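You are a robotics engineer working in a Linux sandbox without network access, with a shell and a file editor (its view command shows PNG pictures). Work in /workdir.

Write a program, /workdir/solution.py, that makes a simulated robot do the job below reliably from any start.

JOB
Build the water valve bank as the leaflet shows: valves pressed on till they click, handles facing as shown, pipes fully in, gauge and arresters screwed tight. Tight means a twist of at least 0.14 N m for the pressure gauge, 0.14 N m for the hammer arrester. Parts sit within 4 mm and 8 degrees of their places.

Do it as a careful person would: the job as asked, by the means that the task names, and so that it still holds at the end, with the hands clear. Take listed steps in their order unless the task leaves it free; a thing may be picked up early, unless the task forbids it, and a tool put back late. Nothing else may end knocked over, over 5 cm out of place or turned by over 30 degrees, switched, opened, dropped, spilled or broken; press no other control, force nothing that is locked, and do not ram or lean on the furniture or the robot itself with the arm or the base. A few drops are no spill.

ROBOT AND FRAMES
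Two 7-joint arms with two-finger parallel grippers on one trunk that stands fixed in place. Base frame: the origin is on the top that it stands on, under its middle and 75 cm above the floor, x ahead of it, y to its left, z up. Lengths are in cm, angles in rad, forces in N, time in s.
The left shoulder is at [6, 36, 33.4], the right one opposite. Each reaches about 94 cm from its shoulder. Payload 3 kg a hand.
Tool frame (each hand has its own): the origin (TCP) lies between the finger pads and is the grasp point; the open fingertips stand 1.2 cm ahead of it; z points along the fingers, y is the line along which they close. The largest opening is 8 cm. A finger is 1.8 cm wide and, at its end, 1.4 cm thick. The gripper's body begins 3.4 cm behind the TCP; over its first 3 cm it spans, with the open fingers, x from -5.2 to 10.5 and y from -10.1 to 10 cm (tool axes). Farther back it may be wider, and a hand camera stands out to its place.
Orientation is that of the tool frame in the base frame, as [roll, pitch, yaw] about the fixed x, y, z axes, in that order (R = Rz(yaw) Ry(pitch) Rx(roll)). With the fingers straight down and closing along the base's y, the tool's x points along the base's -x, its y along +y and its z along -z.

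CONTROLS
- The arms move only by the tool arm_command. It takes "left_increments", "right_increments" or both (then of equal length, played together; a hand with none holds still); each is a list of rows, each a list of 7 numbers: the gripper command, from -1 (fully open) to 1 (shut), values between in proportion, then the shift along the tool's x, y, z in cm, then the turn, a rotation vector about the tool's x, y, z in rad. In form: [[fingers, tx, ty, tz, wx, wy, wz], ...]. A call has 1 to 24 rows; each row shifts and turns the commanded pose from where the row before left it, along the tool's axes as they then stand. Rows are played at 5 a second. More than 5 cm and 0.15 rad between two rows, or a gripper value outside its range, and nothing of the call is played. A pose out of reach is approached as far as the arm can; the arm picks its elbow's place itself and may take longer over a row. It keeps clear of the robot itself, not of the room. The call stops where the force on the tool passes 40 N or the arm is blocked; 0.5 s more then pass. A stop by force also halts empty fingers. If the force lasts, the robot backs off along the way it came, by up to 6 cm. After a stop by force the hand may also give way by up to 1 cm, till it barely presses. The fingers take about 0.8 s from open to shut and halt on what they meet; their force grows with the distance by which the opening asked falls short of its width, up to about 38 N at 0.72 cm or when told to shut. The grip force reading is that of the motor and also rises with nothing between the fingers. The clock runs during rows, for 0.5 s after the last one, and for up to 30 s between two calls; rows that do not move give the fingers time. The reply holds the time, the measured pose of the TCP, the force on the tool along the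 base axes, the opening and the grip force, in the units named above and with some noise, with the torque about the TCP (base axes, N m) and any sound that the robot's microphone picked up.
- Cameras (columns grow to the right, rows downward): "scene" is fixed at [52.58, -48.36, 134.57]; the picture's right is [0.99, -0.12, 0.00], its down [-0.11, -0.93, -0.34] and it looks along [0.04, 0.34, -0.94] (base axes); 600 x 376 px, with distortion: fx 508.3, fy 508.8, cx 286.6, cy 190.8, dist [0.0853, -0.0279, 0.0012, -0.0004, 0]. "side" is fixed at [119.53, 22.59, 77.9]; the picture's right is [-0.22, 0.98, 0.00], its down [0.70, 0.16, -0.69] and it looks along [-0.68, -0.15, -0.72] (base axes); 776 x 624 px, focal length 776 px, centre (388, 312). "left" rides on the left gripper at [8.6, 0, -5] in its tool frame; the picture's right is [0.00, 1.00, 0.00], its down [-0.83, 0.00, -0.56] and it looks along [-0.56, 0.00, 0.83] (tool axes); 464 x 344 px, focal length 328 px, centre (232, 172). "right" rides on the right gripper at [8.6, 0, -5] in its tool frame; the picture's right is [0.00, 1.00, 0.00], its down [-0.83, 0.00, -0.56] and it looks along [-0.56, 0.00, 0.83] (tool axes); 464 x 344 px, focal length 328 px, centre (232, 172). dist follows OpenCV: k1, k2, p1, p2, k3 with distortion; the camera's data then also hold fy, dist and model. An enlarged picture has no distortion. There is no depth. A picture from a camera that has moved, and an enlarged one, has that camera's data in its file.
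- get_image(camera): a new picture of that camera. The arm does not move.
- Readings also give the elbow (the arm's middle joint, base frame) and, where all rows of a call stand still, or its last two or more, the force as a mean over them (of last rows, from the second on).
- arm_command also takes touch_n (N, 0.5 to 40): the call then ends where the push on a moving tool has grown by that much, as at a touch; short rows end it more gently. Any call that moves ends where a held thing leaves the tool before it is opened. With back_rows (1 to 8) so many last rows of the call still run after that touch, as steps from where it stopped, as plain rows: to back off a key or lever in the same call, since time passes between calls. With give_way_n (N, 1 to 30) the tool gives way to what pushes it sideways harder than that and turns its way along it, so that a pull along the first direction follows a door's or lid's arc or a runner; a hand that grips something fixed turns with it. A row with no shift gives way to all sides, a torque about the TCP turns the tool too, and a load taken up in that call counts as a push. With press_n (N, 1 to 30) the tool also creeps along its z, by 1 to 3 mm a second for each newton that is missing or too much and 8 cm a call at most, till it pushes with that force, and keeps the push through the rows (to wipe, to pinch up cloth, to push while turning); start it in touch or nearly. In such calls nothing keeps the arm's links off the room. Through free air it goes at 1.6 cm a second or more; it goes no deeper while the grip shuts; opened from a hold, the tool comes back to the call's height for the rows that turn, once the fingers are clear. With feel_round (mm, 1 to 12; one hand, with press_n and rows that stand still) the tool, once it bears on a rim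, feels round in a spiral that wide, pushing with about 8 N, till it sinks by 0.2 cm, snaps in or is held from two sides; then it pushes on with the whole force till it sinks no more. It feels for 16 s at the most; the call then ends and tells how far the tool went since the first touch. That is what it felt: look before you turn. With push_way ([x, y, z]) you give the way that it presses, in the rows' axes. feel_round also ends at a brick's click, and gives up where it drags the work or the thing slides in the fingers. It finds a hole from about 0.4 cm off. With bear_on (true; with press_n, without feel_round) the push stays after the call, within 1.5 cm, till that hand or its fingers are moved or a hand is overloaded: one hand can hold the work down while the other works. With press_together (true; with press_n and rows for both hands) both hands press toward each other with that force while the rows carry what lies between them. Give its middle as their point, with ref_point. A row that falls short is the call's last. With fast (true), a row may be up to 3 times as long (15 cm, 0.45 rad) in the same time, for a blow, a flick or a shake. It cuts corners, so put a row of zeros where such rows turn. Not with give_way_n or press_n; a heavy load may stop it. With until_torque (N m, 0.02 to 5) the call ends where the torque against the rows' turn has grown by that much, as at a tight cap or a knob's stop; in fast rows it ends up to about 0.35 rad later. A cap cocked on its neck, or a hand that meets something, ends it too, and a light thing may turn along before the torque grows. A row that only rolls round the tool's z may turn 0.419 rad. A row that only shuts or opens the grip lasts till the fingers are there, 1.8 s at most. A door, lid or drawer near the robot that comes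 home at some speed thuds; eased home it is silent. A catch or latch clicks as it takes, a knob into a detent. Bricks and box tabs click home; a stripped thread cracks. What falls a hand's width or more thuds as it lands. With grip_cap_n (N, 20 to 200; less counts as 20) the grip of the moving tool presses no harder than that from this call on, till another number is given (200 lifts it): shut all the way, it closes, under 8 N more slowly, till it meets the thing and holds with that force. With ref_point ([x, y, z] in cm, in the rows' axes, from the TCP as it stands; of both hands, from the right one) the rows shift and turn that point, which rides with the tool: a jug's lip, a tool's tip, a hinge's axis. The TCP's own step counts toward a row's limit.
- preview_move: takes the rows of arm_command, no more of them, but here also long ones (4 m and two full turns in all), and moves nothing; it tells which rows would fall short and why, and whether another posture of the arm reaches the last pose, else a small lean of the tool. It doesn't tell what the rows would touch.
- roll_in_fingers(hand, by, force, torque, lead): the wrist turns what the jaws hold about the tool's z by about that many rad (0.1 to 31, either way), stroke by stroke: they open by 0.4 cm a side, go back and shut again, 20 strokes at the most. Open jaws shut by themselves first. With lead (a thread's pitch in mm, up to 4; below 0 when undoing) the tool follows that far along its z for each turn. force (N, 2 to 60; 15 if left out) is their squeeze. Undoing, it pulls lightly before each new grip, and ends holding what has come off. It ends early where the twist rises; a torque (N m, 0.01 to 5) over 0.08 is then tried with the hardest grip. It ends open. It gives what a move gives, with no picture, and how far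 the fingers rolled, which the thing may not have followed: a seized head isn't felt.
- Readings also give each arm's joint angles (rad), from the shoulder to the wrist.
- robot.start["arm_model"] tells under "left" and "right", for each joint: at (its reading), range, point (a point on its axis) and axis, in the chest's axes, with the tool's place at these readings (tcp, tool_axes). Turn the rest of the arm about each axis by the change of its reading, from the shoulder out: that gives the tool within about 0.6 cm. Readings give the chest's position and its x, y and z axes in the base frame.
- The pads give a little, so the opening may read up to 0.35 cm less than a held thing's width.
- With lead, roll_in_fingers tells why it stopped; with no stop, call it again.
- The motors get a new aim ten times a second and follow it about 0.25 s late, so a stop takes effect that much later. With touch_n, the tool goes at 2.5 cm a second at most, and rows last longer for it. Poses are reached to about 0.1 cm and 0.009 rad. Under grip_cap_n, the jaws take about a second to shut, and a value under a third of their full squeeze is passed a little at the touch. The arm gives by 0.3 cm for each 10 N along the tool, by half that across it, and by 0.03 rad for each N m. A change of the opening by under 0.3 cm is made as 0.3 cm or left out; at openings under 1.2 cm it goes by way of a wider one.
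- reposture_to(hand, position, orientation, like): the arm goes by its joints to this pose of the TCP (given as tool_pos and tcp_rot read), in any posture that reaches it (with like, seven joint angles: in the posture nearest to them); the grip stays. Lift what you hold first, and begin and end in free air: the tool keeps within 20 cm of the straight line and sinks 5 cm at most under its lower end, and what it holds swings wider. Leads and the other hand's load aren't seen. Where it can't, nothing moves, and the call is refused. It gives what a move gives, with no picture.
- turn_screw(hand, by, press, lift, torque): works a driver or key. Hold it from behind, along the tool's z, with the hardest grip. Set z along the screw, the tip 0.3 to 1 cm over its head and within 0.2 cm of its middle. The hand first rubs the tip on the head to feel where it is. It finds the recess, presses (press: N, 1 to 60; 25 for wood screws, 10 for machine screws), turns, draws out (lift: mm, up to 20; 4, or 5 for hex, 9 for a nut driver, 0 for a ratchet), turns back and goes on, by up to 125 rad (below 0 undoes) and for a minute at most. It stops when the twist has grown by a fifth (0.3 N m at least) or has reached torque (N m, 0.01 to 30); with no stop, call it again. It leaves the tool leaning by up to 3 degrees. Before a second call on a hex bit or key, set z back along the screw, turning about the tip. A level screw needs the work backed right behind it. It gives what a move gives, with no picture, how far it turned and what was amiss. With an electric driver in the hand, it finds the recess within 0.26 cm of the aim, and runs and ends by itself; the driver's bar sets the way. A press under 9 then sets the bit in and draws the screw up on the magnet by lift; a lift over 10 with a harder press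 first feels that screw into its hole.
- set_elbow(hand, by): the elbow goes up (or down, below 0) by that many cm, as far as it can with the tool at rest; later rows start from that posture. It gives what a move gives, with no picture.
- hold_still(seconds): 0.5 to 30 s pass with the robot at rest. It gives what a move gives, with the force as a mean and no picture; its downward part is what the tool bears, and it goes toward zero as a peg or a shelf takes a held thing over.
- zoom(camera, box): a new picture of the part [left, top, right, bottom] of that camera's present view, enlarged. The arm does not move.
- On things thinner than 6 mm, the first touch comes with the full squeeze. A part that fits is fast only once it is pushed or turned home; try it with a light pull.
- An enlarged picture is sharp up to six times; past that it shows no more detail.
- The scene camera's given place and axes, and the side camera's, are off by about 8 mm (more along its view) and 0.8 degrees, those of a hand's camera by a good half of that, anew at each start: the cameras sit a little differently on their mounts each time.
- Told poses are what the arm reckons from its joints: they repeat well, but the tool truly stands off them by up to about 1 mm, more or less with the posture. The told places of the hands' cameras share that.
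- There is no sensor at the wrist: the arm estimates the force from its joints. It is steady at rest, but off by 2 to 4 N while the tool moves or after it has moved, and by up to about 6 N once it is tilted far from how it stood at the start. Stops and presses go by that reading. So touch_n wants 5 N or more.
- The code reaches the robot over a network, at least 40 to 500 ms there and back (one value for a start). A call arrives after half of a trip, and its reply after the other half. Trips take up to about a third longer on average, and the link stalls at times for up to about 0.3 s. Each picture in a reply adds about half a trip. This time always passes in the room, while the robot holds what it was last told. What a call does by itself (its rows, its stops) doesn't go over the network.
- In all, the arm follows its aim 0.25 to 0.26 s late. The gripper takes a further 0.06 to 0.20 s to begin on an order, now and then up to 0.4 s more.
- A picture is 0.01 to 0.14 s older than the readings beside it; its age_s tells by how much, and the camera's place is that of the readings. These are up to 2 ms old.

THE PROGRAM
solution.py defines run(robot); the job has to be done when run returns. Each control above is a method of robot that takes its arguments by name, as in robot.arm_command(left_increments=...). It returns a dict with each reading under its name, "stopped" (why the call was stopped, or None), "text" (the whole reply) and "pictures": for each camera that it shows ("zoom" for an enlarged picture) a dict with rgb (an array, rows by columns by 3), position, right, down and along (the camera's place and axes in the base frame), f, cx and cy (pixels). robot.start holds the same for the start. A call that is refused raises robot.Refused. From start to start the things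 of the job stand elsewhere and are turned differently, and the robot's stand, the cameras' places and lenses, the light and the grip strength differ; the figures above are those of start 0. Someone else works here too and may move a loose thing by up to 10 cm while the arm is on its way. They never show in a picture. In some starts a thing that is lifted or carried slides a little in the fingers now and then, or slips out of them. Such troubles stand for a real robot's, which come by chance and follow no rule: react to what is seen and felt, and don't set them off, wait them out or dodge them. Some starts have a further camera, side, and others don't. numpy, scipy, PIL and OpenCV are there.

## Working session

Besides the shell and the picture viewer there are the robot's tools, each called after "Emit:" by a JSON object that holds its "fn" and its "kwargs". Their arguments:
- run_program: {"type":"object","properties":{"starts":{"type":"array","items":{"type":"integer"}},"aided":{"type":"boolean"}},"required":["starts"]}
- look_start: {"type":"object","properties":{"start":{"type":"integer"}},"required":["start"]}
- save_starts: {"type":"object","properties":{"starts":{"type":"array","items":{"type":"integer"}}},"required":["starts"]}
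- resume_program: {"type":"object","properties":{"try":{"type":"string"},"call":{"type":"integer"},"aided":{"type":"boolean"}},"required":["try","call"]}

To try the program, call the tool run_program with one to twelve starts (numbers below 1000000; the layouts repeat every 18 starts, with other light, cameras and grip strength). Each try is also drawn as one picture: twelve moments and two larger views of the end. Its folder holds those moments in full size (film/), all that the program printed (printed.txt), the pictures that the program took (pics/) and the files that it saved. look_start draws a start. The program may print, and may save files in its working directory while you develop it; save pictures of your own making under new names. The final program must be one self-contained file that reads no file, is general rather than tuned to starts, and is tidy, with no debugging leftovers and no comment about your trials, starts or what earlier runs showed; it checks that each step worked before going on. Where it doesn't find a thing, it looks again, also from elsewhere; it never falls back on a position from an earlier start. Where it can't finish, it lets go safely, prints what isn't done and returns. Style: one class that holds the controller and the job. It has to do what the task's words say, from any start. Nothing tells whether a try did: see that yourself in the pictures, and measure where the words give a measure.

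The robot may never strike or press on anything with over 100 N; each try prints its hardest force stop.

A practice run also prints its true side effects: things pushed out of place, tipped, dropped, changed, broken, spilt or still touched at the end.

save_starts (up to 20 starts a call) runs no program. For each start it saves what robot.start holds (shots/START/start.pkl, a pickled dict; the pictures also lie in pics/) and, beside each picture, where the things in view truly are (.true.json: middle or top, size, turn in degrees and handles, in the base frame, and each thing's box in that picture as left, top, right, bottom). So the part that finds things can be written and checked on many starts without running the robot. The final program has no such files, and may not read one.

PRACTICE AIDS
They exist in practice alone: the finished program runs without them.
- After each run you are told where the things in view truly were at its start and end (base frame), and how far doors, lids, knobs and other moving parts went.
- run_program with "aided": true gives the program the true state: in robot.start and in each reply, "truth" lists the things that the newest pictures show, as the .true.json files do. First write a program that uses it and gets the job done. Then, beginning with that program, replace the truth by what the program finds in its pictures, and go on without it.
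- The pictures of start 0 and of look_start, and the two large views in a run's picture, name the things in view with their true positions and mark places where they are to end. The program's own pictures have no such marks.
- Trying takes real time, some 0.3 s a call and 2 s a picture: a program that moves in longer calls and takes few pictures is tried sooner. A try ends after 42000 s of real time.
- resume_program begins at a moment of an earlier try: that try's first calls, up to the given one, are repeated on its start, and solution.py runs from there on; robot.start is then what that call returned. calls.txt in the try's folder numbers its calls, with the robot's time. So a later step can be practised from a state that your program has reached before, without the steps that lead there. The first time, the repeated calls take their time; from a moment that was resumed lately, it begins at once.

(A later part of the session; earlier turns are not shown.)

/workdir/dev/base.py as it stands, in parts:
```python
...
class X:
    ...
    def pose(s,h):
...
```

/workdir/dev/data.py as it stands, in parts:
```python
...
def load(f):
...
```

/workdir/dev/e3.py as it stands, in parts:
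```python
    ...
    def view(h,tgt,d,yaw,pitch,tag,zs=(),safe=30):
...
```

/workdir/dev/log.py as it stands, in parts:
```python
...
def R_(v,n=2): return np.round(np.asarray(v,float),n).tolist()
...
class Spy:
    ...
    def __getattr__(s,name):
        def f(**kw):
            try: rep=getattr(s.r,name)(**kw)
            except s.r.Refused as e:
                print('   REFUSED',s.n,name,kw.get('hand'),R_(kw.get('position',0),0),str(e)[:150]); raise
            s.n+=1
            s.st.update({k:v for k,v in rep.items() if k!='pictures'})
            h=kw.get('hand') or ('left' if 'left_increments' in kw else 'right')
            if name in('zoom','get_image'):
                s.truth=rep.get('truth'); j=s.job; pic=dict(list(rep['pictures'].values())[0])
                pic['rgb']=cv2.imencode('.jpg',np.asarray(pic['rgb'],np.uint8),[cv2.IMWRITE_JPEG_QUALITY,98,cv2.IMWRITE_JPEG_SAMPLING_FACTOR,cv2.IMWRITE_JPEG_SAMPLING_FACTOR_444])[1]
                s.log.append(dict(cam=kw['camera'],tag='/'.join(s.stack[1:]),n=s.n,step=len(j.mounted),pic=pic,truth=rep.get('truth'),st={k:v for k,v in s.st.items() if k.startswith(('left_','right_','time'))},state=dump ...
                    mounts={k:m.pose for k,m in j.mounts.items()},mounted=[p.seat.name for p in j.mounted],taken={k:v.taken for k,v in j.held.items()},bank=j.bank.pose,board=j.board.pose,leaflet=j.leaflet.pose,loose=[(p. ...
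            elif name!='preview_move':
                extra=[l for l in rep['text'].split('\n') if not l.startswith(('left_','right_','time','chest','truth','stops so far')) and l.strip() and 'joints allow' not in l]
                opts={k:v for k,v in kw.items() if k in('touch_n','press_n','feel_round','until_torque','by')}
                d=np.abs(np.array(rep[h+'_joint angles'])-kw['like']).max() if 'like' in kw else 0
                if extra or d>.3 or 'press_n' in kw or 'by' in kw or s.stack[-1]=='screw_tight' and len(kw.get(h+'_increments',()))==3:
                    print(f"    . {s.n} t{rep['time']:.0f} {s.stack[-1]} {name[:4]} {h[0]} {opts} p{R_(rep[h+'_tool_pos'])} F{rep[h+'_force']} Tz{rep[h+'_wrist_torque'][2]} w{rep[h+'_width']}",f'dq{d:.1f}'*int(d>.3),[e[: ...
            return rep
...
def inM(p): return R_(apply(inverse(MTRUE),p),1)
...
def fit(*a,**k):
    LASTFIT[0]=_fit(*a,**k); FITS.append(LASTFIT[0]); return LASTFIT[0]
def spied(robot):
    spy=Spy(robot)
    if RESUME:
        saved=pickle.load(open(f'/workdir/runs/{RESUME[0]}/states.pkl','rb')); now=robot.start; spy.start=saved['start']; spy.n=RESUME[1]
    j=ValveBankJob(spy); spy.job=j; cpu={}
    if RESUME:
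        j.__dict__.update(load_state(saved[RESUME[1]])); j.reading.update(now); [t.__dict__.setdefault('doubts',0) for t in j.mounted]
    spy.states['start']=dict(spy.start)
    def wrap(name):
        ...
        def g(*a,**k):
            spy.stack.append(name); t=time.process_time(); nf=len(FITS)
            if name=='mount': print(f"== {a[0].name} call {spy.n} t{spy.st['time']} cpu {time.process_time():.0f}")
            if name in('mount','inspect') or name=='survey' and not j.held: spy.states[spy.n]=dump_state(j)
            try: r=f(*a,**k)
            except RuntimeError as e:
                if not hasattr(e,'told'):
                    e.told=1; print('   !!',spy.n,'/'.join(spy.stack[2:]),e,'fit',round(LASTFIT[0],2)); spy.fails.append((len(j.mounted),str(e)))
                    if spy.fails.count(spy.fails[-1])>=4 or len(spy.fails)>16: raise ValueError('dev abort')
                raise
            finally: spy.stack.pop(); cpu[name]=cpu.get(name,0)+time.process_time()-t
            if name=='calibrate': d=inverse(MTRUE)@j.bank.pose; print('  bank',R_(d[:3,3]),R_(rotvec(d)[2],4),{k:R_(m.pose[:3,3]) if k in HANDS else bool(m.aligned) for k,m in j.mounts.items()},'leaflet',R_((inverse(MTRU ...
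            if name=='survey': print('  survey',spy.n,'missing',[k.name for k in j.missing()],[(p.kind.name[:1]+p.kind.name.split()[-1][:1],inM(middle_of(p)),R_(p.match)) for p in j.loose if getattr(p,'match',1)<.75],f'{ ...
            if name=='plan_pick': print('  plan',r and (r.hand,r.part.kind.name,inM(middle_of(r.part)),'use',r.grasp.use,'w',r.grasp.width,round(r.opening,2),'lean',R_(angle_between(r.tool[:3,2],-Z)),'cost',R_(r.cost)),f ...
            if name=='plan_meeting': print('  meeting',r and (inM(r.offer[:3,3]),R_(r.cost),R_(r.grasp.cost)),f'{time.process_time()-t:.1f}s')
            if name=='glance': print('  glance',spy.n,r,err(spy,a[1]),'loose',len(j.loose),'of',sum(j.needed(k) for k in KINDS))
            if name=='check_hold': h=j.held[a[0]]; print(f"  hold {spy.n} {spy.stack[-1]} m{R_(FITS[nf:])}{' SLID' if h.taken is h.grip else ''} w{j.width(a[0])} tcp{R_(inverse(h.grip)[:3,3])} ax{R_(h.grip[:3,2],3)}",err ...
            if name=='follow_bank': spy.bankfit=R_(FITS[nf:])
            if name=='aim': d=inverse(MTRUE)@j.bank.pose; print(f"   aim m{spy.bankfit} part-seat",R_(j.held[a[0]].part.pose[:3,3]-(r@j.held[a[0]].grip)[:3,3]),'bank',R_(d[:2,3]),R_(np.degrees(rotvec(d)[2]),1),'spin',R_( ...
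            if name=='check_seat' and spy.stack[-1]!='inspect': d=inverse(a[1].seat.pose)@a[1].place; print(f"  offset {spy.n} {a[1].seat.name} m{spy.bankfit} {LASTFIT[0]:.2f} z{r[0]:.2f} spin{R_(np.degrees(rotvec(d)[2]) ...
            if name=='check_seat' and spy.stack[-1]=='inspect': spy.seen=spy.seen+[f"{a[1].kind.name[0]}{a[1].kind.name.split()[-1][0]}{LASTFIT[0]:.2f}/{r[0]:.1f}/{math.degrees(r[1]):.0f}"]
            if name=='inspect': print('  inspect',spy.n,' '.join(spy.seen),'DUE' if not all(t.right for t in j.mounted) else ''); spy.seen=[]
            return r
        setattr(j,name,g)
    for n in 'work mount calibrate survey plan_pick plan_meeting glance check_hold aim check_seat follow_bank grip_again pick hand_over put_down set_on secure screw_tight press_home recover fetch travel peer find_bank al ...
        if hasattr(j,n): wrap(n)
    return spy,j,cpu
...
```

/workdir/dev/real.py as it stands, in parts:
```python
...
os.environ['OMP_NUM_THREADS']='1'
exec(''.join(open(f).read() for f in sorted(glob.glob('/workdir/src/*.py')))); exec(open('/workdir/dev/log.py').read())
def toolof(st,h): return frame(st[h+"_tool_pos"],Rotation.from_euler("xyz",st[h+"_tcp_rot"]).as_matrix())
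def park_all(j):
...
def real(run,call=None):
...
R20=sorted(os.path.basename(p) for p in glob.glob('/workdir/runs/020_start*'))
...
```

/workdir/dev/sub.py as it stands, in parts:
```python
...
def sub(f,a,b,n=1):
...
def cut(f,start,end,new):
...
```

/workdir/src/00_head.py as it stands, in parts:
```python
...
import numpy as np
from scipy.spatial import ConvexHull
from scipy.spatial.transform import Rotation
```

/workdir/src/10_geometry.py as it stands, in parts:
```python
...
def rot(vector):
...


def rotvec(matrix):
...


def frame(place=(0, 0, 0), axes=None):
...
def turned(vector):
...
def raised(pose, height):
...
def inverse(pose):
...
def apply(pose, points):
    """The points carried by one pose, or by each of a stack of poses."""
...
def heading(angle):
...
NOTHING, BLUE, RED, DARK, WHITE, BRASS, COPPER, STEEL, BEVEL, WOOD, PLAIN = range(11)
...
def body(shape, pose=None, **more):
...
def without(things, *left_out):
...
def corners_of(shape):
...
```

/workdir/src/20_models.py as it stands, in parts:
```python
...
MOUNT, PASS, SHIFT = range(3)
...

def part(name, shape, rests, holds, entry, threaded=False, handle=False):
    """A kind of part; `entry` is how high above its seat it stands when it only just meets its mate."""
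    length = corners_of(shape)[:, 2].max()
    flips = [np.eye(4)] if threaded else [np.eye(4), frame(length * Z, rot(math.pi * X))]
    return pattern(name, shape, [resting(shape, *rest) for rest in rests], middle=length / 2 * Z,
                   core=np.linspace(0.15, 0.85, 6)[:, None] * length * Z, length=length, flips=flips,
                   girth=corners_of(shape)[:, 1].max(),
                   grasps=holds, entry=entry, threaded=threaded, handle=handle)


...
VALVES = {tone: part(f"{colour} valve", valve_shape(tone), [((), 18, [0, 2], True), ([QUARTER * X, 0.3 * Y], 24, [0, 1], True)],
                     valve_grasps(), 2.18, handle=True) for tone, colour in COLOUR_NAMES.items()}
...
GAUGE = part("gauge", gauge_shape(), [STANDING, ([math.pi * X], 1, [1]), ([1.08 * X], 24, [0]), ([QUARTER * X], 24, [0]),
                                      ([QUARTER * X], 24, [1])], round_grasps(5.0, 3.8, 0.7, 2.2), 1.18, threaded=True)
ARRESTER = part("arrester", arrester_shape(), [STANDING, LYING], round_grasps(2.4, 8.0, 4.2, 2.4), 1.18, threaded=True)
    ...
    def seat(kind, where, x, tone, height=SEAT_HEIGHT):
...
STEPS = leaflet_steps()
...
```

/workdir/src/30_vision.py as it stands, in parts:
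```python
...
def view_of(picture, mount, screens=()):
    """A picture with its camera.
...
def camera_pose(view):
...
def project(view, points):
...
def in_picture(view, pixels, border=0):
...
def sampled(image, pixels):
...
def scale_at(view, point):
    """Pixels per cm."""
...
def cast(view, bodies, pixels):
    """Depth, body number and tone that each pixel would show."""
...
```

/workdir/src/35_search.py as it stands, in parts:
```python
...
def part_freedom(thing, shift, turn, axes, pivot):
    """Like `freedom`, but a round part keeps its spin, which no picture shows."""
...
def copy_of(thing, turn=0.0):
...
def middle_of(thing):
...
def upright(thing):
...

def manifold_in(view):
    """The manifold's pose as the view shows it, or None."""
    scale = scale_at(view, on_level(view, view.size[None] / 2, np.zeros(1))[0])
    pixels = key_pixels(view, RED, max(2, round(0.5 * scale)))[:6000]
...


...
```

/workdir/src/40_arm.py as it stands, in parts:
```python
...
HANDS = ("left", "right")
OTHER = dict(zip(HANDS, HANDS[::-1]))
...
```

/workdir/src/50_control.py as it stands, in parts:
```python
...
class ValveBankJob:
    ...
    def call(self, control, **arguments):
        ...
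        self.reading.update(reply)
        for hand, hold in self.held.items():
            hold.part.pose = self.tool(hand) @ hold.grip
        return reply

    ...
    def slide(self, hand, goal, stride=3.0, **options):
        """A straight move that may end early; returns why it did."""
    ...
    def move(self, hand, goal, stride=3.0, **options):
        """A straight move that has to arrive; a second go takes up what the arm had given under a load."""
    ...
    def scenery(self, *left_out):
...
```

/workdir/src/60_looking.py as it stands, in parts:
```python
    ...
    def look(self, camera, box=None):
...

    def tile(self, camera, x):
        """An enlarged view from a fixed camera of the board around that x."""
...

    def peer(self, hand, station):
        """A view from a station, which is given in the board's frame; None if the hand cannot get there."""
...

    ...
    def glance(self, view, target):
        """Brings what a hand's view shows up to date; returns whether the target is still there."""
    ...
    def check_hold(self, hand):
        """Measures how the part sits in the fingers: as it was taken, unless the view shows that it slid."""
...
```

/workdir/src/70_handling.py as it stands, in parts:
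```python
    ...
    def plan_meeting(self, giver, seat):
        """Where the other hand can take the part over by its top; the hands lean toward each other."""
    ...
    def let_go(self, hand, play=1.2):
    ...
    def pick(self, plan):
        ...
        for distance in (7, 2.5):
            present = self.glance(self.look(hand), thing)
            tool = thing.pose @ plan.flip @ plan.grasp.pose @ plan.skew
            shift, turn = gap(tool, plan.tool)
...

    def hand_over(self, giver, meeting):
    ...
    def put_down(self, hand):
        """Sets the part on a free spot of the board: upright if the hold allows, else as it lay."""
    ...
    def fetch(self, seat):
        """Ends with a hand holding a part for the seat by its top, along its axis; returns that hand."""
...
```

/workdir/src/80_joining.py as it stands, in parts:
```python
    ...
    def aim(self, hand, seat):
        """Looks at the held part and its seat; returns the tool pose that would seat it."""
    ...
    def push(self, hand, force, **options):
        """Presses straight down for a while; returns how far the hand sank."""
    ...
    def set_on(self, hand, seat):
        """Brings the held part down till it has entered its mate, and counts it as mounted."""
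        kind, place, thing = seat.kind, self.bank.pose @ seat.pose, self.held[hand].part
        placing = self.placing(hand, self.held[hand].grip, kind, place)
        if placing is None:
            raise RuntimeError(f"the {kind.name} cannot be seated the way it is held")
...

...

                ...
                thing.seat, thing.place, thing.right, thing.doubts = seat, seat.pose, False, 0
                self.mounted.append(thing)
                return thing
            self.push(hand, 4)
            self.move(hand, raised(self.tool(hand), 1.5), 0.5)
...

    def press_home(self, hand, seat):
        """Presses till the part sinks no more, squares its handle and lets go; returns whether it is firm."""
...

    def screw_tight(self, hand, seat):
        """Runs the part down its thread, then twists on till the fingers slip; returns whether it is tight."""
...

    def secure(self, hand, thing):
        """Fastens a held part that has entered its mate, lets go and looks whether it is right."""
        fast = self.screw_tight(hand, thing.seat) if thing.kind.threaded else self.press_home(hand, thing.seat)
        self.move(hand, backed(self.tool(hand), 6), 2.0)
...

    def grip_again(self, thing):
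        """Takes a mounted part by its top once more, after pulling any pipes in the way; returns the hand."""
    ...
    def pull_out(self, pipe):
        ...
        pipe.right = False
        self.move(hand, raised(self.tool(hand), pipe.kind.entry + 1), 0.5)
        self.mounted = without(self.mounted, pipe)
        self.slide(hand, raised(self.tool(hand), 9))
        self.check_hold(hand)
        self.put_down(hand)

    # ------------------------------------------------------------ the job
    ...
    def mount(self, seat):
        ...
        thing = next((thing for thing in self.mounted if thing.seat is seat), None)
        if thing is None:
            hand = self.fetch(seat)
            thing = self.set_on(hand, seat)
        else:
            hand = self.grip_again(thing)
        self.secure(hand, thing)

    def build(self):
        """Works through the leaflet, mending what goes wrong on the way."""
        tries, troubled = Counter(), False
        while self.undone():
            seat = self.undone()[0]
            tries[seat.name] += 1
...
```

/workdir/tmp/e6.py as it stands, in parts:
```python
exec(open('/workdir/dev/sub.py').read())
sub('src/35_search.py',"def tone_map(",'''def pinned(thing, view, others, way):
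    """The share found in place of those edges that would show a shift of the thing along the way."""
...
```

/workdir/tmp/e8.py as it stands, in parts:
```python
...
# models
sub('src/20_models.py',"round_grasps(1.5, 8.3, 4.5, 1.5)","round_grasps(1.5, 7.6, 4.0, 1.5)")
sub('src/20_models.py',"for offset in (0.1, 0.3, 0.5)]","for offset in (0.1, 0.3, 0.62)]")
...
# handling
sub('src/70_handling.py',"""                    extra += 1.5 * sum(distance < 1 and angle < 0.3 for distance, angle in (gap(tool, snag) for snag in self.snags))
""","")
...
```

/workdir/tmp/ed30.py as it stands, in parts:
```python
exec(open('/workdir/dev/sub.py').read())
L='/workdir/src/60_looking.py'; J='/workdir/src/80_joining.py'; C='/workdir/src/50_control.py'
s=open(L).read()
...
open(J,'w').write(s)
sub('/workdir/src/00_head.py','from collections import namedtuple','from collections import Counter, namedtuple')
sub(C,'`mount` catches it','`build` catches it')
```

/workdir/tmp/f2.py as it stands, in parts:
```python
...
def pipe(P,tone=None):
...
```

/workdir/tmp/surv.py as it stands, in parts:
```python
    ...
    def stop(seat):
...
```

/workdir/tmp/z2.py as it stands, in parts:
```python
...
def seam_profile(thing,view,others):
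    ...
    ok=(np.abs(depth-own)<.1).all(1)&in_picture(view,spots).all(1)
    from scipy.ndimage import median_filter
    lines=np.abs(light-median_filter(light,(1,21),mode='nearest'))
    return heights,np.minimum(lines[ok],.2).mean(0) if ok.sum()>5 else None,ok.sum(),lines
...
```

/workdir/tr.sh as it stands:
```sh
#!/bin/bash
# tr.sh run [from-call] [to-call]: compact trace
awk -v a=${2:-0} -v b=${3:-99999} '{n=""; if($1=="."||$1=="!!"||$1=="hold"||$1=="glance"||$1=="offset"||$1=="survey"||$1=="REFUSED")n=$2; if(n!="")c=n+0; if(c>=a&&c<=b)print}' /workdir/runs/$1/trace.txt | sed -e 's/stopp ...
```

```bash
cd /workdir && ls shots | head -50; ls shots/4 shots/4/pics; python3 - <<'E'
import json,glob,collections
for d in sorted(glob.glob('shots/*'),key=lambda s:int(s.split('/')[1])):
    fs=glob.glob(d+'/pics/*.true.json'); T={}
    for f in fs:
        J=json.load(open(f))
        for t in (J if isinstance(J,list) else J.get('things',J)):
            T[(t['name'],tuple(t.get('centre',())))]=t
    n=int(d.split('/')[1])
    print(n,n%18,'valves',sorted(t.get('tilt') for t in T.values() if 'valve' in t['name']),'pipes',sorted(t.get('tilt') for t in T.values() if 'pipe' in t['name']))
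print(list(T.values())[:3])
E
```

```text
0
1
10
11
12
13
14
15
16
17
2
3
4
5
6
7
8
9
shots/4:
pics
start.pkl

shots/4/pics:
000_left.json
000_left.png
000_left.true.json
000_right.json
000_right.png
000_right.true.json
000_scene.json
000_scene.png
000_scene.true.json
000_side.json
000_side.png
000_side.true.json
0 0 valves [78, 90, 90, 90, 90, 90, 90] pipes [0, 0, 0, 0, 0, 0, 0]
1 1 valves [86, 90, 90, 90, 90, 90, 90] pipes [0, 0, 0, 0, 0, 0, 0]
2 2 valves [90, 90, 90, 90, 90, 103, 103] pipes [0, 0, 0, 0, 0, 0, 0]
3 3 valves [77, 90, 90, 90, 90, 90, 90] pipes [0, 0, 0, 0, 0, 0, 0]
4 4 valves [0, 77, 90, 90, 90, 90, 90] pipes [0, 0, 0, 0, 0, 0, 0]
5 5 valves [90, 90, 90, 90, 90, 90, 90] pipes [0, 0, 0, 0, 0, 0, 0]
6 6 valves [0, 90, 90, 90, 90, 90, 90] pipes [0, 0, 0, 0, 0, 0, 0]
7 7 valves [89, 90, 90, 90, 90, 90, 93] pipes [0, 0, 0, 0, 0, 0, 0]
8 8 valves [0, 75, 90, 90, 90, 90, 90] pipes [0, 0, 0, 0, 0, 0, 0]
9 9 valves [79, 90, 90, 90, 90, 90, 101] pipes [0, 0, 0, 0, 0, 0, 0]
10 10 valves [90, 90, 90, 90, 90, 90, 105] pipes [0, 0, 0, 0, 0, 0, 0]
11 11 valves [90, 90, 90, 90, 90, 90, 90] pipes [0, 0, 0, 0, 0, 0, 0]
12 12 valves [90, 90, 90, 90, 90, 90, 90] pipes [0, 0, 0, 0, 0, 0, 0]
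13 13 valves [0, 90, 90, 90, 90, 90, 90] pipes [0, 0, 0, 0, 0, 0, 0]
14 14 valves [0, 90, 90, 90, 90, 90, 90] pipes [0, 0, 0, 0, 0, 0, 0]
15 15 valves [0, 77, 90, 90, 90, 90, 90] pipes [0, 0, 0, 0, 0, 0, 0]
16 16 valves [0, 90, 90, 90, 90, 90, 90] pipes [0, 0, 0, 0, 0, 0, 0]
17 17 valves [78, 90, 90, 90, 90, 90, 103] pipes [0, 0, 0, 0, 0, 0, 0]
[{'name': 'blue pipe', 'centre': [73.0, 15.4, 5.9], 'size': [1.5, 1.5, 10.0], 'yaw': 45.0, 'tilt': 0, 'foot_top_z': [0.9, 10.9], 'box': [17, 234, 62, 301]}, {'name': 'blue pipe', 'centre': [80.0, 22.5, 5.9], 'size': [1.5, 1.5, 10.0], 'yaw': 45.0, 'tilt': 0, 'foot_top_z': [0.9, 10.9], 'box': [100, 272, 132, 338]}, {'name': 'blue pipe', 'centre': [72.7, 22.8, 5.9], 'size': [1.5, 1.5, 10.0], 'yaw': 45.0, 'tilt': 0, 'foot_top_z': [0.9, 10.9], 'box': [91, 232, 124, 298]}]
```

```bash
cd /workdir && grep -ho "heard: [^']*" runs/*/trace.txt | sort | uniq -c; cat tmp/p1.py; cat dev/sub.py; W=230 ./tr.sh 024_start211 | grep -A22 "== red valve at port 3" | tail -14; grep -n "heard" runs/028_start216/trace.txt | head -3 | cut -c1-300
```

```text
     57 heard: snap
      3 heard: thud
exec(open('/workdir/dev/real.py').read())
for run in R20[int(sys.argv[1])::2]:
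    j=real(run); res=[]; n=int(run[-3:])%18; t0=time.time()
    j.loose=[p for p in j.loose if p.kind not in (GAUGE,ARRESTER)]
    for p in [p for p in j.loose if p.kind.handle]:
        t=''
        for built in(0,1):
            j.mounted=[body(s.kind.shape,j.bank.pose@s.pose,kind=s.kind,seat=s) for s in STEPS[:10]] if built else []
            pl=j.plan_pick([p]); t+=('/' if built else '')+(f'{pl.hand[0]}{"MPS"[pl.grasp.use]}{pl.cost:.0f}' if pl else 'X')
        res.append((p,t))
    j.mounted=[]
    print(n,[(apply(inverse(MTRUE),middle_of(p))[:2].round().astype(int).tolist(),t) for p,t in res],round(time.time()-t0),flush=True); cv2.imwrite(f'/workdir/tmp/lay{n}.png',draw(j,res,n))
import os
def sub(f,a,b,n=1):
    f=os.path.join('/workdir',f); s=open(f).read(); assert a in s,(f,a); open(f,'w').write(s.replace(a,b) if n==0 else s.replace(a,b,n))
def cut(f,start,end,new):
    f=os.path.join('/workdir',f); s=open(f).read(); a=s.index(start); b=s.index(end,a) if end else len(s); open(f,'w').write(s[:a]+new+s[b:])
  glance 271 True err[-0.14,-0.06,0.12] y112.0 t90/90 loose 12 of 12
  hold 277 pick m[0.88,0.93,0.92,0.11,0.06] w4.1 tcp[0.71,0.35,1.9] ax[-1.0,-0.001,0.026] err[-0.14,-0.0,0.17] y111.0 t90/91
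  meeting ([-23.6,3.4,19.9],0.42,0.0) 3.3s
  hold 280 hand_over m[0.69,0.77,0.85,0.11,0.09] SLID w4.1 tcp[0.72,0.56,1.92] ax[-0.999,-0.0,0.046] err[-0.19,-0.04,0.0] y74.0 t50/52
  hold 284 hand_over m[0.85,0.85,0.85,0.11,0.11] w4.1 tcp[0.71,0.54,1.96] ax[-0.999,0.001,0.047] err[-0.2,0.01,-0.0] y74.0 t50/52
  hold 291 hand_over m[0.98] w2.69 tcp[0.03,0.0,5.44] ax[-0.025,-0.001,-1.0] err[-0.05,-0.0,0.04] y74.0 t50/50
  hold 295 aim m[1.0] w2.69 tcp[-0.0,0.08,5.41] ax[-0.028,0.001,-1.0] err[-0.01,0.01,0.05] y45.0 t0/0
   aim m[0.95] part-seat [0.12,-0.11,12.79] bank [-0.07,0.09] 0.5 spin [0.003,0.003,-0.002]
  hold 298 aim m[0.96] w2.69 tcp[-0.02,0.1,5.45] ax[-0.024,0.002,-1.0] err[-0.04,-0.08,0.02] y45.0 t1/0
   aim m[0.95] part-seat [-0.04,0.03,5.1] bank [-0.07,0.09] 0.5 spin [-0.005,-0.005,0.005]
  hold 300 aim m[0.96] w2.69 tcp[-0.03,0.06,5.43] ax[-0.023,0.002,-1.0] err[0.01,0.0,0.07] y45.0 t0/0
   aim m[0.95] part-seat [-0.02,-0.01,3.32] bank [-0.03,0.06] 0.5 spin [-0.0,0.001,-0.001]
    . 302 t763 set_on arm_ r {touch_n: 6} p[46.16,6.89,13.18] F[-1.2,-2.0,3.0] Tz0.16 w2.69  ["TOUCH row 8
    . 303 t765 set_on arm_ r {press_n: 24} p[46.18,6.95,12.12] F[-3.8,-5.3,17.6] Tz0.22 w2.69  []
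82:    . 207 t596 set_on arm_ r {'press_n': 24} p[38.52, -0.88, 12.04] F[-2.4, -5.6, 19.5] Tz-0.02 w2.54  ['heard: snap']
```

```bash
cd /workdir && W=230 ./tr.sh 024_start211 302 322; echo; for r in 028_start216 028_start231 028_start227; do grep -E "==|press_n|touch_n': 6|offset" runs/$r/trace.txt | awk '/valve at port/{f=1} f' | sed -e 's/stopped in row.*/TOUCH/' | cut -c1-150 | head -40; done; ls runs/028_start216; head -30 runs/028_start216/calls.txt
```

```text
    . 302 t763 set_on arm_ r {touch_n: 6} p[46.16,6.89,13.18] F[-1.2,-2.0,3.0] Tz0.16 w2.69  ["TOUCH row 8
    . 303 t765 set_on arm_ r {press_n: 24} p[46.18,6.95,12.12] F[-3.8,-5.3,17.6] Tz0.22 w2.69  []
  hold 304 aim m[0.96] w2.69 tcp[-0.03,0.09,5.44] ax[-0.029,-0.001,-1.0] err[-0.07,-0.05,0.09] y45.0 t1/0
   aim m[0.91] part-seat [0.03,0.0,0.15] bank [-0.04,0.1] 0.5 spin [0.006,-0.001,0.007]
    . 305 t767 press_home arm_ r {press_n: 30} p[46.2,6.97,11.97] F[-6.9,-9.3,29.3] Tz0.19 w2.69  []
    . 306 t770 press_home arm_ r {press_n: 30} p[46.2,6.97,11.97] F[-6.8,-9.4,29.5] Tz0.19 w2.69  []
    . 307 t772 press_home arm_ r {press_n: 5} p[46.19,6.97,11.97] F[1.8,0.6,3.9] Tz0.19 w2.69  []
  hold 308 aim m[0.95] w2.69 tcp[-0.01,0.07,5.37] ax[-0.032,-0.001,-0.999] err[-0.04,0.01,0.11] y45.0 t0/0
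   aim m[0.9] part-seat [0.04,0.02,0.02] bank [0.01,0.1] 0.5 spin [0.005,0.004,0.01]
  offset 311 red valve at port 3 True m[0.93] 0.94 z0.0 spin-0.4 err[-0.09,-0.03,0.0] y45.0 t0/0
== blue valve at port 1 call 312 t776.2 cpu 126
  plan (left,blue valve,[-36.5,-11.3,2.3],use,1,w,4.15,np.float64(5.75),lean,0.01,cost,2.92) 1.2s
  glance 318 True err[-0.09,-0.01,0.1] y178.0 t90/90 loose 11 of 11
  glance 320 True err[-0.09,0.12,0.2] y178.0 t90/90 loose 11 of 11

== red valve at port 1 call 171 t532.9 cpu 88
    . 206 t594 set_on arm_ r {'touch_n': 6} p[38.5, -0.96, 13.09] F[1.0, -0.9, -5.0] Tz0.04 w2.54  ["TOUCH
    . 207 t596 set_on arm_ r {'press_n': 24} p[38.52, -0.88, 12.04] F[-2.4, -5.6, 19.5] Tz-0.02 w2.54  ['heard: snap']
    . 209 t598 press_home arm_ r {'press_n': 30} p[38.52, -0.87, 12.04] F[-5.0, -8.6, 28.7] Tz0.0 w2.54  []
    . 210 t600 press_home arm_ r {'press_n': 5} p[38.51, -0.87, 12.04] F[1.5, -1.5, 4.2] Tz-0.04 w2.54  []
  offset 215 red valve at port 1 m[0.93] 0.92 z0.08 spin-0.6 err[0.09, -0.04, 0.0] y44.0 t0/0
== red valve at port 2 call 216 t605.7 cpu 97
== red valve at port 2 call 253 t707.7 cpu 157
    . 269 t771 put_down arm_ l {'touch_n': 6} p[59.01, 31.34, 2.66] F[-0.7, -1.9, 0.9] Tz0.18 w6.01  ["TOUCH
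    . 309 t828 set_on arm_ r {'press_n': 24} p[42.38, 3.03, 12.03] F[-7.2, -5.1, 22.1] Tz-0.13 w2.54  []
    . 311 t830 press_home arm_ r {'press_n': 30} p[42.38, 3.05, 12.02] F[-7.9, -6.7, 27.6] Tz-0.15 w2.54  []
    . 312 t832 press_home arm_ r {'press_n': 5} p[42.38, 3.02, 12.03] F[0.1, 0.0, 4.3] Tz-0.1 w2.54  []
  offset 317 red valve at port 2 m[0.93] 0.93 z0.04 spin1.2 err[0.17, 0.02, 0.0] y-134.0 t180/0
== red valve at port 3 call 318 t837.8 cpu 191
    . 342 t908 put_down arm_ r {'touch_n': 6} p[26.91, -1.65, 3.91] F[-1.2, -1.1, 0.3] Tz0.0 w6.34  ["TOUCH
    . 384 t973 set_on arm_ r {'press_n': 24} p[46.37, 6.9, 12.09] F[-7.9, -6.2, 24.0] Tz-0.24 w2.54  []
    . 386 t976 press_home arm_ r {'press_n': 30} p[46.39, 6.91, 12.09] F[-9.5, -8.2, 28.4] Tz-0.22 w2.54  []
    . 387 t978 press_home arm_ r {'press_n': 5} p[46.39, 6.88, 12.09] F[-1.6, -0.2, 2.4] Tz-0.15 w2.54  []
  offset 392 red valve at port 3 m[0.92] 0.93 z-0.00 spin0.4 err[0.12, -0.01, 0.0] y-135.0 t180/0
    if name=='check_seat' and spy.stack[-1]=='inspect': spy.seen=getattr(spy,'seen',[])+[f"{a[1].kind.name[0]}{a[1].kind.name.split()[-1][0]}{LASTFIT[
== red valve at port 1 call 234 t696.9 cpu 141
    . 272 t768 set_on arm_ l {'press_n': 24} p[38.82, -0.93, 11.86] F[-8.8, 7.8, 20.7] Tz-0.11 w2.67  []
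    . 274 t771 press_home arm_ l {'press_n': 30} p[38.83, -0.94, 11.86] F[-11.3, 10.3, 28.1] Tz-0.11 w2.67  []
    . 275 t774 press_home arm_ l {'press_n': 5} p[38.84, -0.94, 11.86] F[-4.3, 2.7, 3.6] Tz-0.06 w2.67  []
  offset 279 red valve at port 1 m[0.97] 0.94 z0.07 spin2.3 err[0.19, 0.04, 0.0] y-133.0 t180/0
== red valve at port 2 call 280 t778.8 cpu 150
    . 315 t841 set_on arm_ r {'touch_n': 6} p[42.42, 3.05, 12.47] F[1.3, -0.6, -4.9] Tz0.26 w2.66  ["TOUCH
    . 316 t844 set_on arm_ r {'press_n': 24} p[42.45, 3.06, 11.9] F[-5.8, -7.8, 23.0] Tz0.15 w2.66  ['heard: snap']
    . 318 t847 press_home arm_ r {'press_n': 30} p[42.46, 3.07, 11.9] F[-7.6, -10.2, 28.6] Tz0.28 w2.66  []
    . 319 t849 press_home arm_ r {'press_n': 5} p[42.46, 3.07, 11.9] F[0.1, -1.9, 3.0] Tz0.28 w2.66  []
  offset 323 red valve at port 2 m[0.93] 0.91 z0.02 spin-2.1 err[0.02, 0.06, 0.0] y43.0 t0/0
== red valve at port 3 call 324 t855.0 cpu 161
    . 362 t930 set_on arm_ r {'touch_n': 6} p[46.29, 6.91, 12.91] F[1.2, -2.8, -2.6] Tz0.27 w2.69  ["TOUCH
    . 363 t932 set_on arm_ r {'press_n': 24} p[46.38, 7.0, 11.81] F[-5.6, -9.7, 22.3] Tz0.35 w2.69  []
    . 365 t935 press_home arm_ r {'press_n': 30} p[46.38, 7.01, 11.81] F[-4.7, -7.0, 25.5] Tz0.32 w2.69  []
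    . 366 t937 press_home arm_ r {'press_n': 5} p[46.37, 7.01, 11.81] F[0.9, -0.7, 4.2] Tz0.33 w2.69  []
  offset 371 red valve at port 3 m[0.77, 0.78] 0.92 z0.04 spin3.0 err[0.04, 0.11, 0.0] y-132.0 t180/0
    if name=='check_seat' and spy.stack[-1]=='inspect': spy.seen=getattr(spy,'seen',[])+[f"{a[1].kind.name[0]}{a[1].kind.name.split()[-1][0]}{LASTFIT[
== red valve at port 1 call 165 t529.9 cpu 73
    . 202 t593 set_on arm_ l {'touch_n': 6} p[38.38, -0.93, 13.49] F[-0.4, -0.5, -5.2] Tz-0.07 w2.53  ["TOUCH
    . 203 t595 set_on arm_ l {'press_n': 24} p[38.41, -0.92, 12.49] F[-4.2, 4.7, 23.0] Tz0.0 w2.53  ['heard: snap']
    . 205 t598 press_home arm_ l {'press_n': 30} p[38.42, -0.93, 12.49] F[-5.7, 6.2, 27.8] Tz0.0 w2.53  []
    . 206 t600 press_home arm_ l {'press_n': 5} p[38.4, -0.93, 12.49] F[1.2, -1.7, 3.9] Tz0.12 w2.53  []
  offset 211 red valve at port 1 m[0.96] 0.91 z0.14 spin-1.1 err[0.01, 0.32, 0.0] y43.0 t0/0
== red valve at port 2 call 212 t605.8 cpu 82
    . 227 t662 put_down arm_ l {'touch_n': 6} p[59.13, 31.77, 3.11] F[-0.1, 1.0, -0.9] Tz0.05 w5.98  ["TOUCH
    . 266 t723 set_on arm_ r {'touch_n': 6} p[42.45, 3.05, 12.86] F[-0.7, 1.5, -4.8] Tz0.31 w2.69  ["TOUCH
    . 267 t725 set_on arm_ r {'press_n': 24} p[42.44, 3.07, 11.87] F[-7.1, -2.0, 21.2] Tz0.01 w2.69  ['heard: snap']
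    . 269 t728 press_home arm_ r {'press_n': 30} p[42.44, 3.08, 11.87] F[-10.4, -5.7, 30.4] Tz0.0 w2.69  []
    . 270 t730 press_home arm_ r {'press_n': 5} p[42.44, 3.08, 11.87] F[-2.4, 3.2, 5.9] Tz0.03 w2.69  []
  offset 275 red valve at port 2 m[0.88] 0.95 z0.02 spin0.6 err[0.02, 0.02, 0.0] y45.0 t0/0
== red valve at port 3 call 276 t735.7 cpu 118
    . 294 t782 put_down arm_ l {'touch_n': 6} p[59.0, 31.61, 3.67] F[-1.1, 1.4, -0.1] Tz-0.02 w5.98  ["TOUCH
    . 333 t847 set_on arm_ r {'touch_n': 6} p[46.33, 6.95, 12.93] F[0.2, 0.3, -4.1] Tz0.07 w2.69  ["TOUCH
    . 334 t850 set_on arm_ r {'press_n': 24} p[46.38, 6.97, 11.85] F[-6.6, -5.1, 19.2] Tz0.08 w2.69  ['heard: snap']
    . 336 t852 press_home arm_ r {'press_n': 30} p[46.38, 6.97, 11.85] F[-9.3, -8.4, 28.2] Tz0.1 w2.69  []
    . 337 t854 press_home arm_ r {'press_n': 5} p[46.37, 6.97, 11.85] F[-1.0, 0.3, 4.9] Tz0.09 w2.69  []
  offset 341 red valve at port 3 m[0.9] 0.90 z0.02 spin0.4 err[0.0, 0.04, 0.0] y45.0 t0/0
    if name=='check_seat' and spy.stack[-1]=='inspect': spy.seen=getattr(spy,'seen',[])+[f"{a[1].kind.name[0]}{a[1].kind.name.split()[-1][0]}{LASTFIT[
calls.txt
film
film.png
log.pkl
pics
printed.txt
solution.py
states.pkl
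trace.txt
1 1.2 s arm_command
2 4.3 s reposture_to
3 5.4 s arm_command
4 8.9 s reposture_to
5 8.9 s zoom
6 10.6 s zoom
7 10.9 s zoom
8 11.1 s zoom
9 12.6 s zoom
10 13.1 s zoom
11 13.2 s zoom
12 17.4 s reposture_to
13 19.4 s reposture_to
14 19.5 s get_image
15 23.8 s reposture_to
16 23.9 s get_image
17 26.9 s reposture_to
18 27.0 s get_image
19 31.1 s reposture_to
20 31.1 s get_image
21 33.3 s reposture_to
22 36.0 s reposture_to
23 37.3 s zoom
24 37.8 s zoom
25 37.9 s zoom
26 39.6 s zoom
27 40.1 s zoom
28 40.2 s zoom
29 45.5 s reposture_to
30 48.6 s reposture_to
```

```bash
cd /workdir && cp -r src src_bak_029 && python3 - <<'E'
exec(open('/workdir/dev/sub.py').read())
sub('src/00_head.py','from scipy.spatial import ConvexHull','from scipy.ndimage import median_filter\nfrom scipy.spatial import ConvexHull')
sub('src/20_models.py','''    """A kind of part; `entry` is how high above its seat it stands when it only just meets its mate."""
    length = corners_of(shape)[:, 2].max()
    flips = [np.eye(4)] if threaded else [np.eye(4), frame(length * Z, rot(math.pi * X))]
''','''    """A kind of part; `entry` is how high above its seat it stands when it only just meets its mate.

    Only a pipe goes in by either end. A valve's ends look alike, but just one of them clicks.
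    """
    length = corners_of(shape)[:, 2].max()
    flips = [np.eye(4)] if threaded or handle else [np.eye(4), end_over_end(length)]
''')
sub('src/20_models.py','''def part(name,''','''def end_over_end(length):
    return frame(length * Z, rot(math.pi * X))


def part(name,''')
sub('src/35_search.py','''def manifold_in(view):''','''def wrong_way_up(valve, view, others):
    """Whether a close view shows the valve's foot where its top was taken to be.

    Two fine seams run round its body, and they lie half a millimetre nearer to the foot.
    """
    valve = copy_of(valve)
    fit(valve, [view], others, [part_freedom(valve, 0.2, 0.05, None, valve.kind.middle)], (0.3, 0.15, 0.08))
    heights, eye = np.arange(-1.3, 1.3, 0.01), apply(inverse(valve.pose), camera_pose(view)[:3, 3])
    facing = np.array([heading(math.atan2(eye[1], eye[0]) + angle) for angle in np.linspace(-1, 1, 41)])
    points = apply(valve.pose, valve.kind.middle + 1.34 * facing[:, None] + heights[:, None] * Z)
    spots, depths = project(view, points), apply(inverse(camera_pose(view)), points[:, ::20])[..., 2]
    nearest = cast(view, [valve, *others, *view.screens], spots[:, ::20])[0].reshape(depths.shape)
    shown = (np.abs(nearest - depths) < 0.1).all(1) & in_picture(view, spots).all(1)
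    if shown.sum() < 10:
        return False
    light = np.log(sampled(view.rgb, spots[shown]).mean(2) + 25)
    lines = np.minimum(np.abs(light - median_filter(light, (1, 21), mode="nearest")), 0.2).mean(0)
    seams = [np.argmax(lines * side) for side in (heights < 0, heights > 0)]
    return lines[seams].min() > 0.04 and abs(np.ptp(heights[seams]) - 1.475) < 0.05 and heights[seams].mean() > 0.01


def manifold_in(view):''')
cut('src/60_looking.py','''    def tile(self''','''    def peer(''','''    def enlarge(self, camera, whole, target, height):
        """A new view of that many cm around a target in the camera's whole view."""
        half = whole.size / 2 * min(height * scale_at(whole, target) / whole.size[1], 1)
        centre = np.clip(project(whole, target), half, whole.size - half)
        return self.look(camera, np.clip([centre - half, centre + half], 0, whole.size).ravel().tolist())

    def tile(self, camera, x):
        """An enlarged view from a fixed camera of the board around that x."""
        whole = view_of(self.first_pictures[camera], self.mounts[camera])
        return self.enlarge(camera, whole, apply(self.board.pose, (x, 3, 3)), 48)

''')
sub('src/70_handling.py','''            present = self.glance(self.look(hand), thing)
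''','''            view = self.look(hand)
            present = self.glance(view, thing)
            if present and distance == 7 and thing.kind.handle and not upright(thing):
                if wrong_way_up(thing, self.enlarge(hand, view, middle_of(thing), 7.5), self.scenery(thing)):
                    thing.pose = thing.pose @ end_over_end(thing.kind.length)
''')
sub('src/50_control.py','''        for hand, hold in self.held.items():
            hold.part.pose = self.tool(hand) @ hold.grip
''','''        sounds = " ".join(line for line in reply["text"].splitlines() if line.startswith("heard"))
        for hand, hold in self.held.items():
            hold.part.pose = self.tool(hand) @ hold.grip
            if "snap" in sounds or "click" in sounds:
                hold.part.clicked = True
''')
sub('src/80_joining.py','''        kind, place, thing = seat.kind, self.bank.pose @ seat.pose, self.held[hand].part
''','''        kind, place, thing = seat.kind, self.bank.pose @ seat.pose, self.held[hand].part
        thing.clicked = False
''')
sub('src/80_joining.py','''                self.mounted.append(thing)
                return thing
''','''                self.mounted.append(thing)
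                return
''')
cut('src/80_joining.py','''    def press_home(''','''    def screw_tight(''','''    def press(self, hand):
        """Presses till the held part sinks no more; returns whether it came to a stop."""
        firm = any(self.push(hand, 30) < 0.03 for _ in range(6))
        self.push(hand, 5)
        return firm

    def draw_off(self, hand):
        """Pulls lightly at a held part that is mounted; returns whether it came off."""
        thing = self.held[hand].part
        clear = raised(self.tool(hand), thing.kind.entry + 1)
        if all(self.slide(hand, clear, 0.5, touch_n=10) for _ in range(2)):
            return False
        self.mounted = without(self.mounted, thing)
        self.slide(hand, raised(clear, 9))
        self.check_hold(hand)
        return True

    def catches(self, hand):
        """Whether the held valve clicks home. One that stays silent is tried with a pull."""
        valve = self.held[hand].part
        if not valve.clicked:
            self.press(hand)
        return valve.clicked or not self.draw_off(hand)

    def turn_over(self, hand, seat):
        """Passes a valve that is held by its foot to the other hand, and returns that hand."""
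        hold = self.held[hand]
        flip = end_over_end(seat.kind.length)
        hold.part.pose, hold.grip, hold.taken, hold.lay = hold.part.pose @ flip, hold.grip @ flip, hold.taken @ flip, hold.part.pose @ flip
        if (meeting := self.plan_meeting(hand, seat)) is None:
            raise RuntimeError(f"the {seat.kind.name} cannot be turned over the way it is held")
        self.hand_over(hand, meeting)
        return OTHER[hand]

    def press_home(self, hand, seat):
        """Presses the part home, squares its handle and lets go; returns whether it is firm."""
        firm = self.press(hand)
        for _ in range(3 if seat.kind.handle else 0):
            tool, goal = self.tool(hand), self.aim(hand, seat)
            spin = rotvec(goal[:3, :3] @ tool[:3, :3].T)[2]
            if abs(spin) < 0.03:
                break
            axis = frame(self.held[hand].part.pose[:3, 3])
            self.slide(hand, axis @ turned(spin * Z) @ inverse(axis) @ tool)
        self.let_go(hand)
        return firm

''')
sub('src/80_joining.py','''    def secure(self, hand, thing):
        """Fastens a held part that has entered its mate, lets go and looks whether it is right."""
''','''    def secure(self, hand):
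        """Fastens a held part that has entered its mate, lets go and looks whether it is right."""
        thing = self.held[hand].part
''')
sub('src/80_joining.py','''        self.move(hand, raised(self.tool(hand), pipe.kind.entry + 1), 0.5)
        self.mounted = without(self.mounted, pipe)
        self.slide(hand, raised(self.tool(hand), 9))
        self.check_hold(hand)
        self.put_down(hand)
''','''        if not self.draw_off(hand):
            raise RuntimeError(f"the {pipe.seat.name} does not come out again")
        self.put_down(hand)
''')
sub('src/80_joining.py','''        if thing is None:
            hand = self.fetch(seat)
            thing = self.set_on(hand, seat)
        else:
            hand = self.grip_again(thing)
        self.secure(hand, thing)
''','''        if thing is None:
            hand = self.fetch(seat)
            self.set_on(hand, seat)
        else:
            hand = self.grip_again(thing)
        for _ in range(3):
            if not seat.kind.handle or self.catches(hand):
                return self.secure(hand)
            hand = self.turn_over(hand, seat)
            self.set_on(hand, seat)
        raise RuntimeError(f"the {seat.kind.name} does not click either way up")
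''')
sub('dev/log.py',"withdraw placing inspect retire pull_out'","withdraw placing inspect retire pull_out turn_over draw_off'")
sub('dev/log.py',"            if name=='follow_bank':","            if name in('draw_off','turn_over'): print('   !! note',spy.n,name,r)\n            if name=='follow_bank':")
sub('dev/log.py',"                s.truth=rep.get('truth'); j=s.job;","                if 'heard' in rep['text']: print('    .',s.n,'in picture',[l for l in rep['text'].split('\\n') if 'heard' in l])\n                s.truth=rep.get('truth'); j=s.job;")
sub('dev/log.py',"def spied(robot):","""_wwu=wrong_way_up
def wrong_way_up(*a):
    r=_wwu(*a)
    if r: print('   REVERSED by seams')
    return r
def spied(robot):""")
E
./mk.sh dev/log.py
cat > tmp/z3.py <<'E'
exec(open('/workdir/dev/real.py').read())
D=pickle.load(open('/workdir/tmp/zooms.pkl','rb')); C=Counter(); wrong_way_up=_wwu
for k,d in enumerate(D):
    kind=VALVES[d['tone']]; t=body(kind.shape,d['pose'].copy(),kind=kind); tr=d['truth']
    y=t.pose[:3,1]; lab=math.cos(math.radians(tr['yaw'])-math.atan2(y[1],y[0]))
    if lab<0: t.pose=t.pose@end_over_end(kind.length)
    a=wrong_way_up(t,d['view'],d['others']); t.pose=t.pose@end_over_end(kind.length); b=wrong_way_up(t,d['view'],d['others'])
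    C[('far' if k%2==0 else 'near','stand' if upright(t) else 'lie',bool(a),bool(b))]+=1
print(C, kind.length, kind.middle)
E
python3 tmp/z3.py; (python3 tmp/p1.py 0 > tmp/p1_0.txt & python3 tmp/p1.py 1 > tmp/p1_1.txt; wait); cat tmp/p1_0.txt tmp/p1_1.txt
```

```text
import ok 1.2
Counter({('far', 'lie', False, True): 33, ('near', 'lie', False, True): 30, ('far', 'stand', False, False): 2, ('near', 'stand', False, False): 2, ('near', 'lie', True, False): 2, ('near', 'lie', False, False): 1}) 6.01 [0.    0.    3.005]
1 [([-18, -13], 'rP3/rP3'), ([-39, -6], 'lS5/lS5'), ([-24, 14], 'lP4/lP4'), ([-32, 8], 'lP4/lP4'), ([-21, 6], 'lP4/rS6'), ([-39, 7], 'lS7/lS7'), ([-31, 18], 'lP5/lP5')] 56
3 [([-7, 15], 'lP3/lP3'), ([-14, -13], 'rP3/rP3'), ([-24, 15], 'lP3/lP3'), ([-26, 1], 'rS5/rS5'), ([-36, -4], 'lP4/lP4'), ([-39, 8], 'lP5/lP5'), ([-28, -11], 'rP3/rP3')] 20
6 [([-15, 12], 'rS5/rS7'), ([-32, 10], 'lS6/lS6'), ([-24, 10], 'lP3/lP3'), ([-38, -3], 'lP3/lP3'), ([-40, 8], 'lS6/lS6'), ([-30, -1], 'lS5/lS5'), ([-23, 2], 'lM0/lS5')] 46
9 [([-10, 14], 'lP4/lP4'), ([-32, -13], 'lP4/lP4'), ([-32, 1], 'lS5/lS5'), ([-40, -10], 'lP4/lP4'), ([-24, 14], 'rP3/rP3'), ([-16, 12], 'rS6/X'), ([-35, 8], 'lP5/lP5')] 37
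11 [([-22, 7], 'lP5/lP5'), ([-23, 14], 'lS6/lS6'), ([-29, -11], 'rP4/rP4'), ([-23, -11], 'rP3/rP3'), ([-30, 12], 'lP4/lP4'), ([-33, 2], 'lP4/lP4'), ([-40, 9], 'lS6/lS6')] 38
14 [([-42, 7], 'lS6/lS6'), ([-20, -14], 'rP3/rP3'), ([-26, 14], 'lS5/lS5'), ([-29, 8], 'rS5/rS5'), ([-10, 12], 'lP3/lP3'), ([-34, -7], 'lM0/lM0'), ([-24, -2], 'rP4/rP4')] 26
2 [([0, -13], 'rP4/rP5'), ([-21, -14], 'rP3/rP3'), ([-34, -4], 'lS4/lS4'), ([-40, 4], 'lP4/lP4'), ([-24, 16], 'lP4/lP4'), ([-36, 13], 'lP5/lP5'), ([-41, -2], 'lP4/lP4')] 26
5 [([-38, -9], 'lP4/lP4'), ([2, 16], 'rP3/rP4'), ([-21, -10], 'rP4/rP4'), ([-27, 17], 'lP4/lP4'), ([-29, 6], 'lP4/lP4'), ([-37, 6], 'lP4/lP4'), ([-36, 13], 'rP5/rP5')] 23
7 [([-19, 13], 'lP3/lP3'), ([-25, 16], 'rP4/rP4'), ([-23, -12], 'lP3/lP3'), ([-30, 12], 'lP4/lP4'), ([-38, -9], 'lS6/lS6'), ([-39, 10], 'lP5/lP5'), ([-29, -12], 'lP4/lP4')] 42
10 [([-21, 17], 'lP4/lP4'), ([-33, 7], 'lP3/lP3'), ([-21, -2], 'lS6/rS7'), ([-39, -13], 'lS5/lS5'), ([-27, 15], 'lP4/lP4'), ([-34, 15], 'lP5/lP5'), ([-29, -12], 'lP3/lP3')] 33
13 [([-39, 4], 'lP5/lP5'), ([-21, 10], 'rS6/rS6'), ([-11, 15], 'rP3/rP3'), ([-25, -8], 'lP5/lP5'), ([-36, -11], 'lP4/lP4'), ([-32, 8], 'lP3/lP3'), ([-26, 9], 'lM0/lM0')] 25
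17 [([-12, 19], 'lP4/lP4'), ([-1, 16], 'lS5/lS5'), ([-35, 5], 'lP5/lP5'), ([-31, -13], 'lP4/lP4'), ([-31, 16], 'lP5/lP5'), ([-24, 6], 'lP4/lP5'), ([-20, 12], 'lP3/lP3')] 29
```

```bash
cd /workdir && cat > tmp/m1.py <<'E'
exec(open('/workdir/dev/real.py').read())
j=real(R20[0]); kind=VALVES[RED]; flip=end_over_end(kind.length)
j.loose=[p for p in j.loose if p.kind not in (GAUGE,ARRESTER)]
j.mounted=[body(s.kind.shape,j.bank.pose@s.pose,kind=s.kind,seat=s) for s in STEPS[:3]]
for hand in HANDS:
  for g in [g for g in kind.grasps if g.use==MOUNT][::2]:
    park_all(j); seat=STEPS[3]; grip=inverse(g.pose)@flip
    j.held={hand:SimpleNamespace(part=body(kind.shape,kind=kind),grip=grip,taken=grip,width=2.7)}
    t=time.time(); m=j.plan_meeting(hand,seat)
    print(hand,R_(g.pose[:3,0]),m and (inM(m.offer[:3,3]),R_(m.offer[:3,2]),R_(m.cost)),round(time.time()-t,1),flush=True)
E
python3 tmp/m1.py
```

```text
left [-1.0, 0.1, -0.0] ([-15.3, 0.7, 21.0], [0.0, -1.0, 0.0], 0.11) 5.4
left [-0.81, 0.58, -0.0] ([-15.3, 0.7, 21.0], [0.0, -1.0, 0.0], 0.11) 4.4
left [-0.96, -0.3, -0.0] ([-15.3, 0.7, 21.0], [0.0, -1.0, 0.0], 0.13) 5.8
left [1.0, -0.1, -0.0] ([-15.3, 0.7, 21.0], [0.0, -1.0, -0.0], 0.11) 5.9
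left [0.81, -0.58, -0.0] ([-15.3, 0.7, 21.0], [0.0, -1.0, -0.0], 0.11) 5.4
left [0.96, 0.3, -0.0] ([-15.3, 0.7, 21.0], [0.0, -1.0, 0.0], 0.11) 6.0
right [-1.0, 0.1, -0.0] None 14.6
right [-0.81, 0.58, -0.0] None 13.3
right [-0.96, -0.3, -0.0] None 14.9
right [1.0, -0.1, -0.0] None 16.1
right [0.81, -0.58, -0.0] None 15.9
right [0.96, 0.3, -0.0] None 15.2
```

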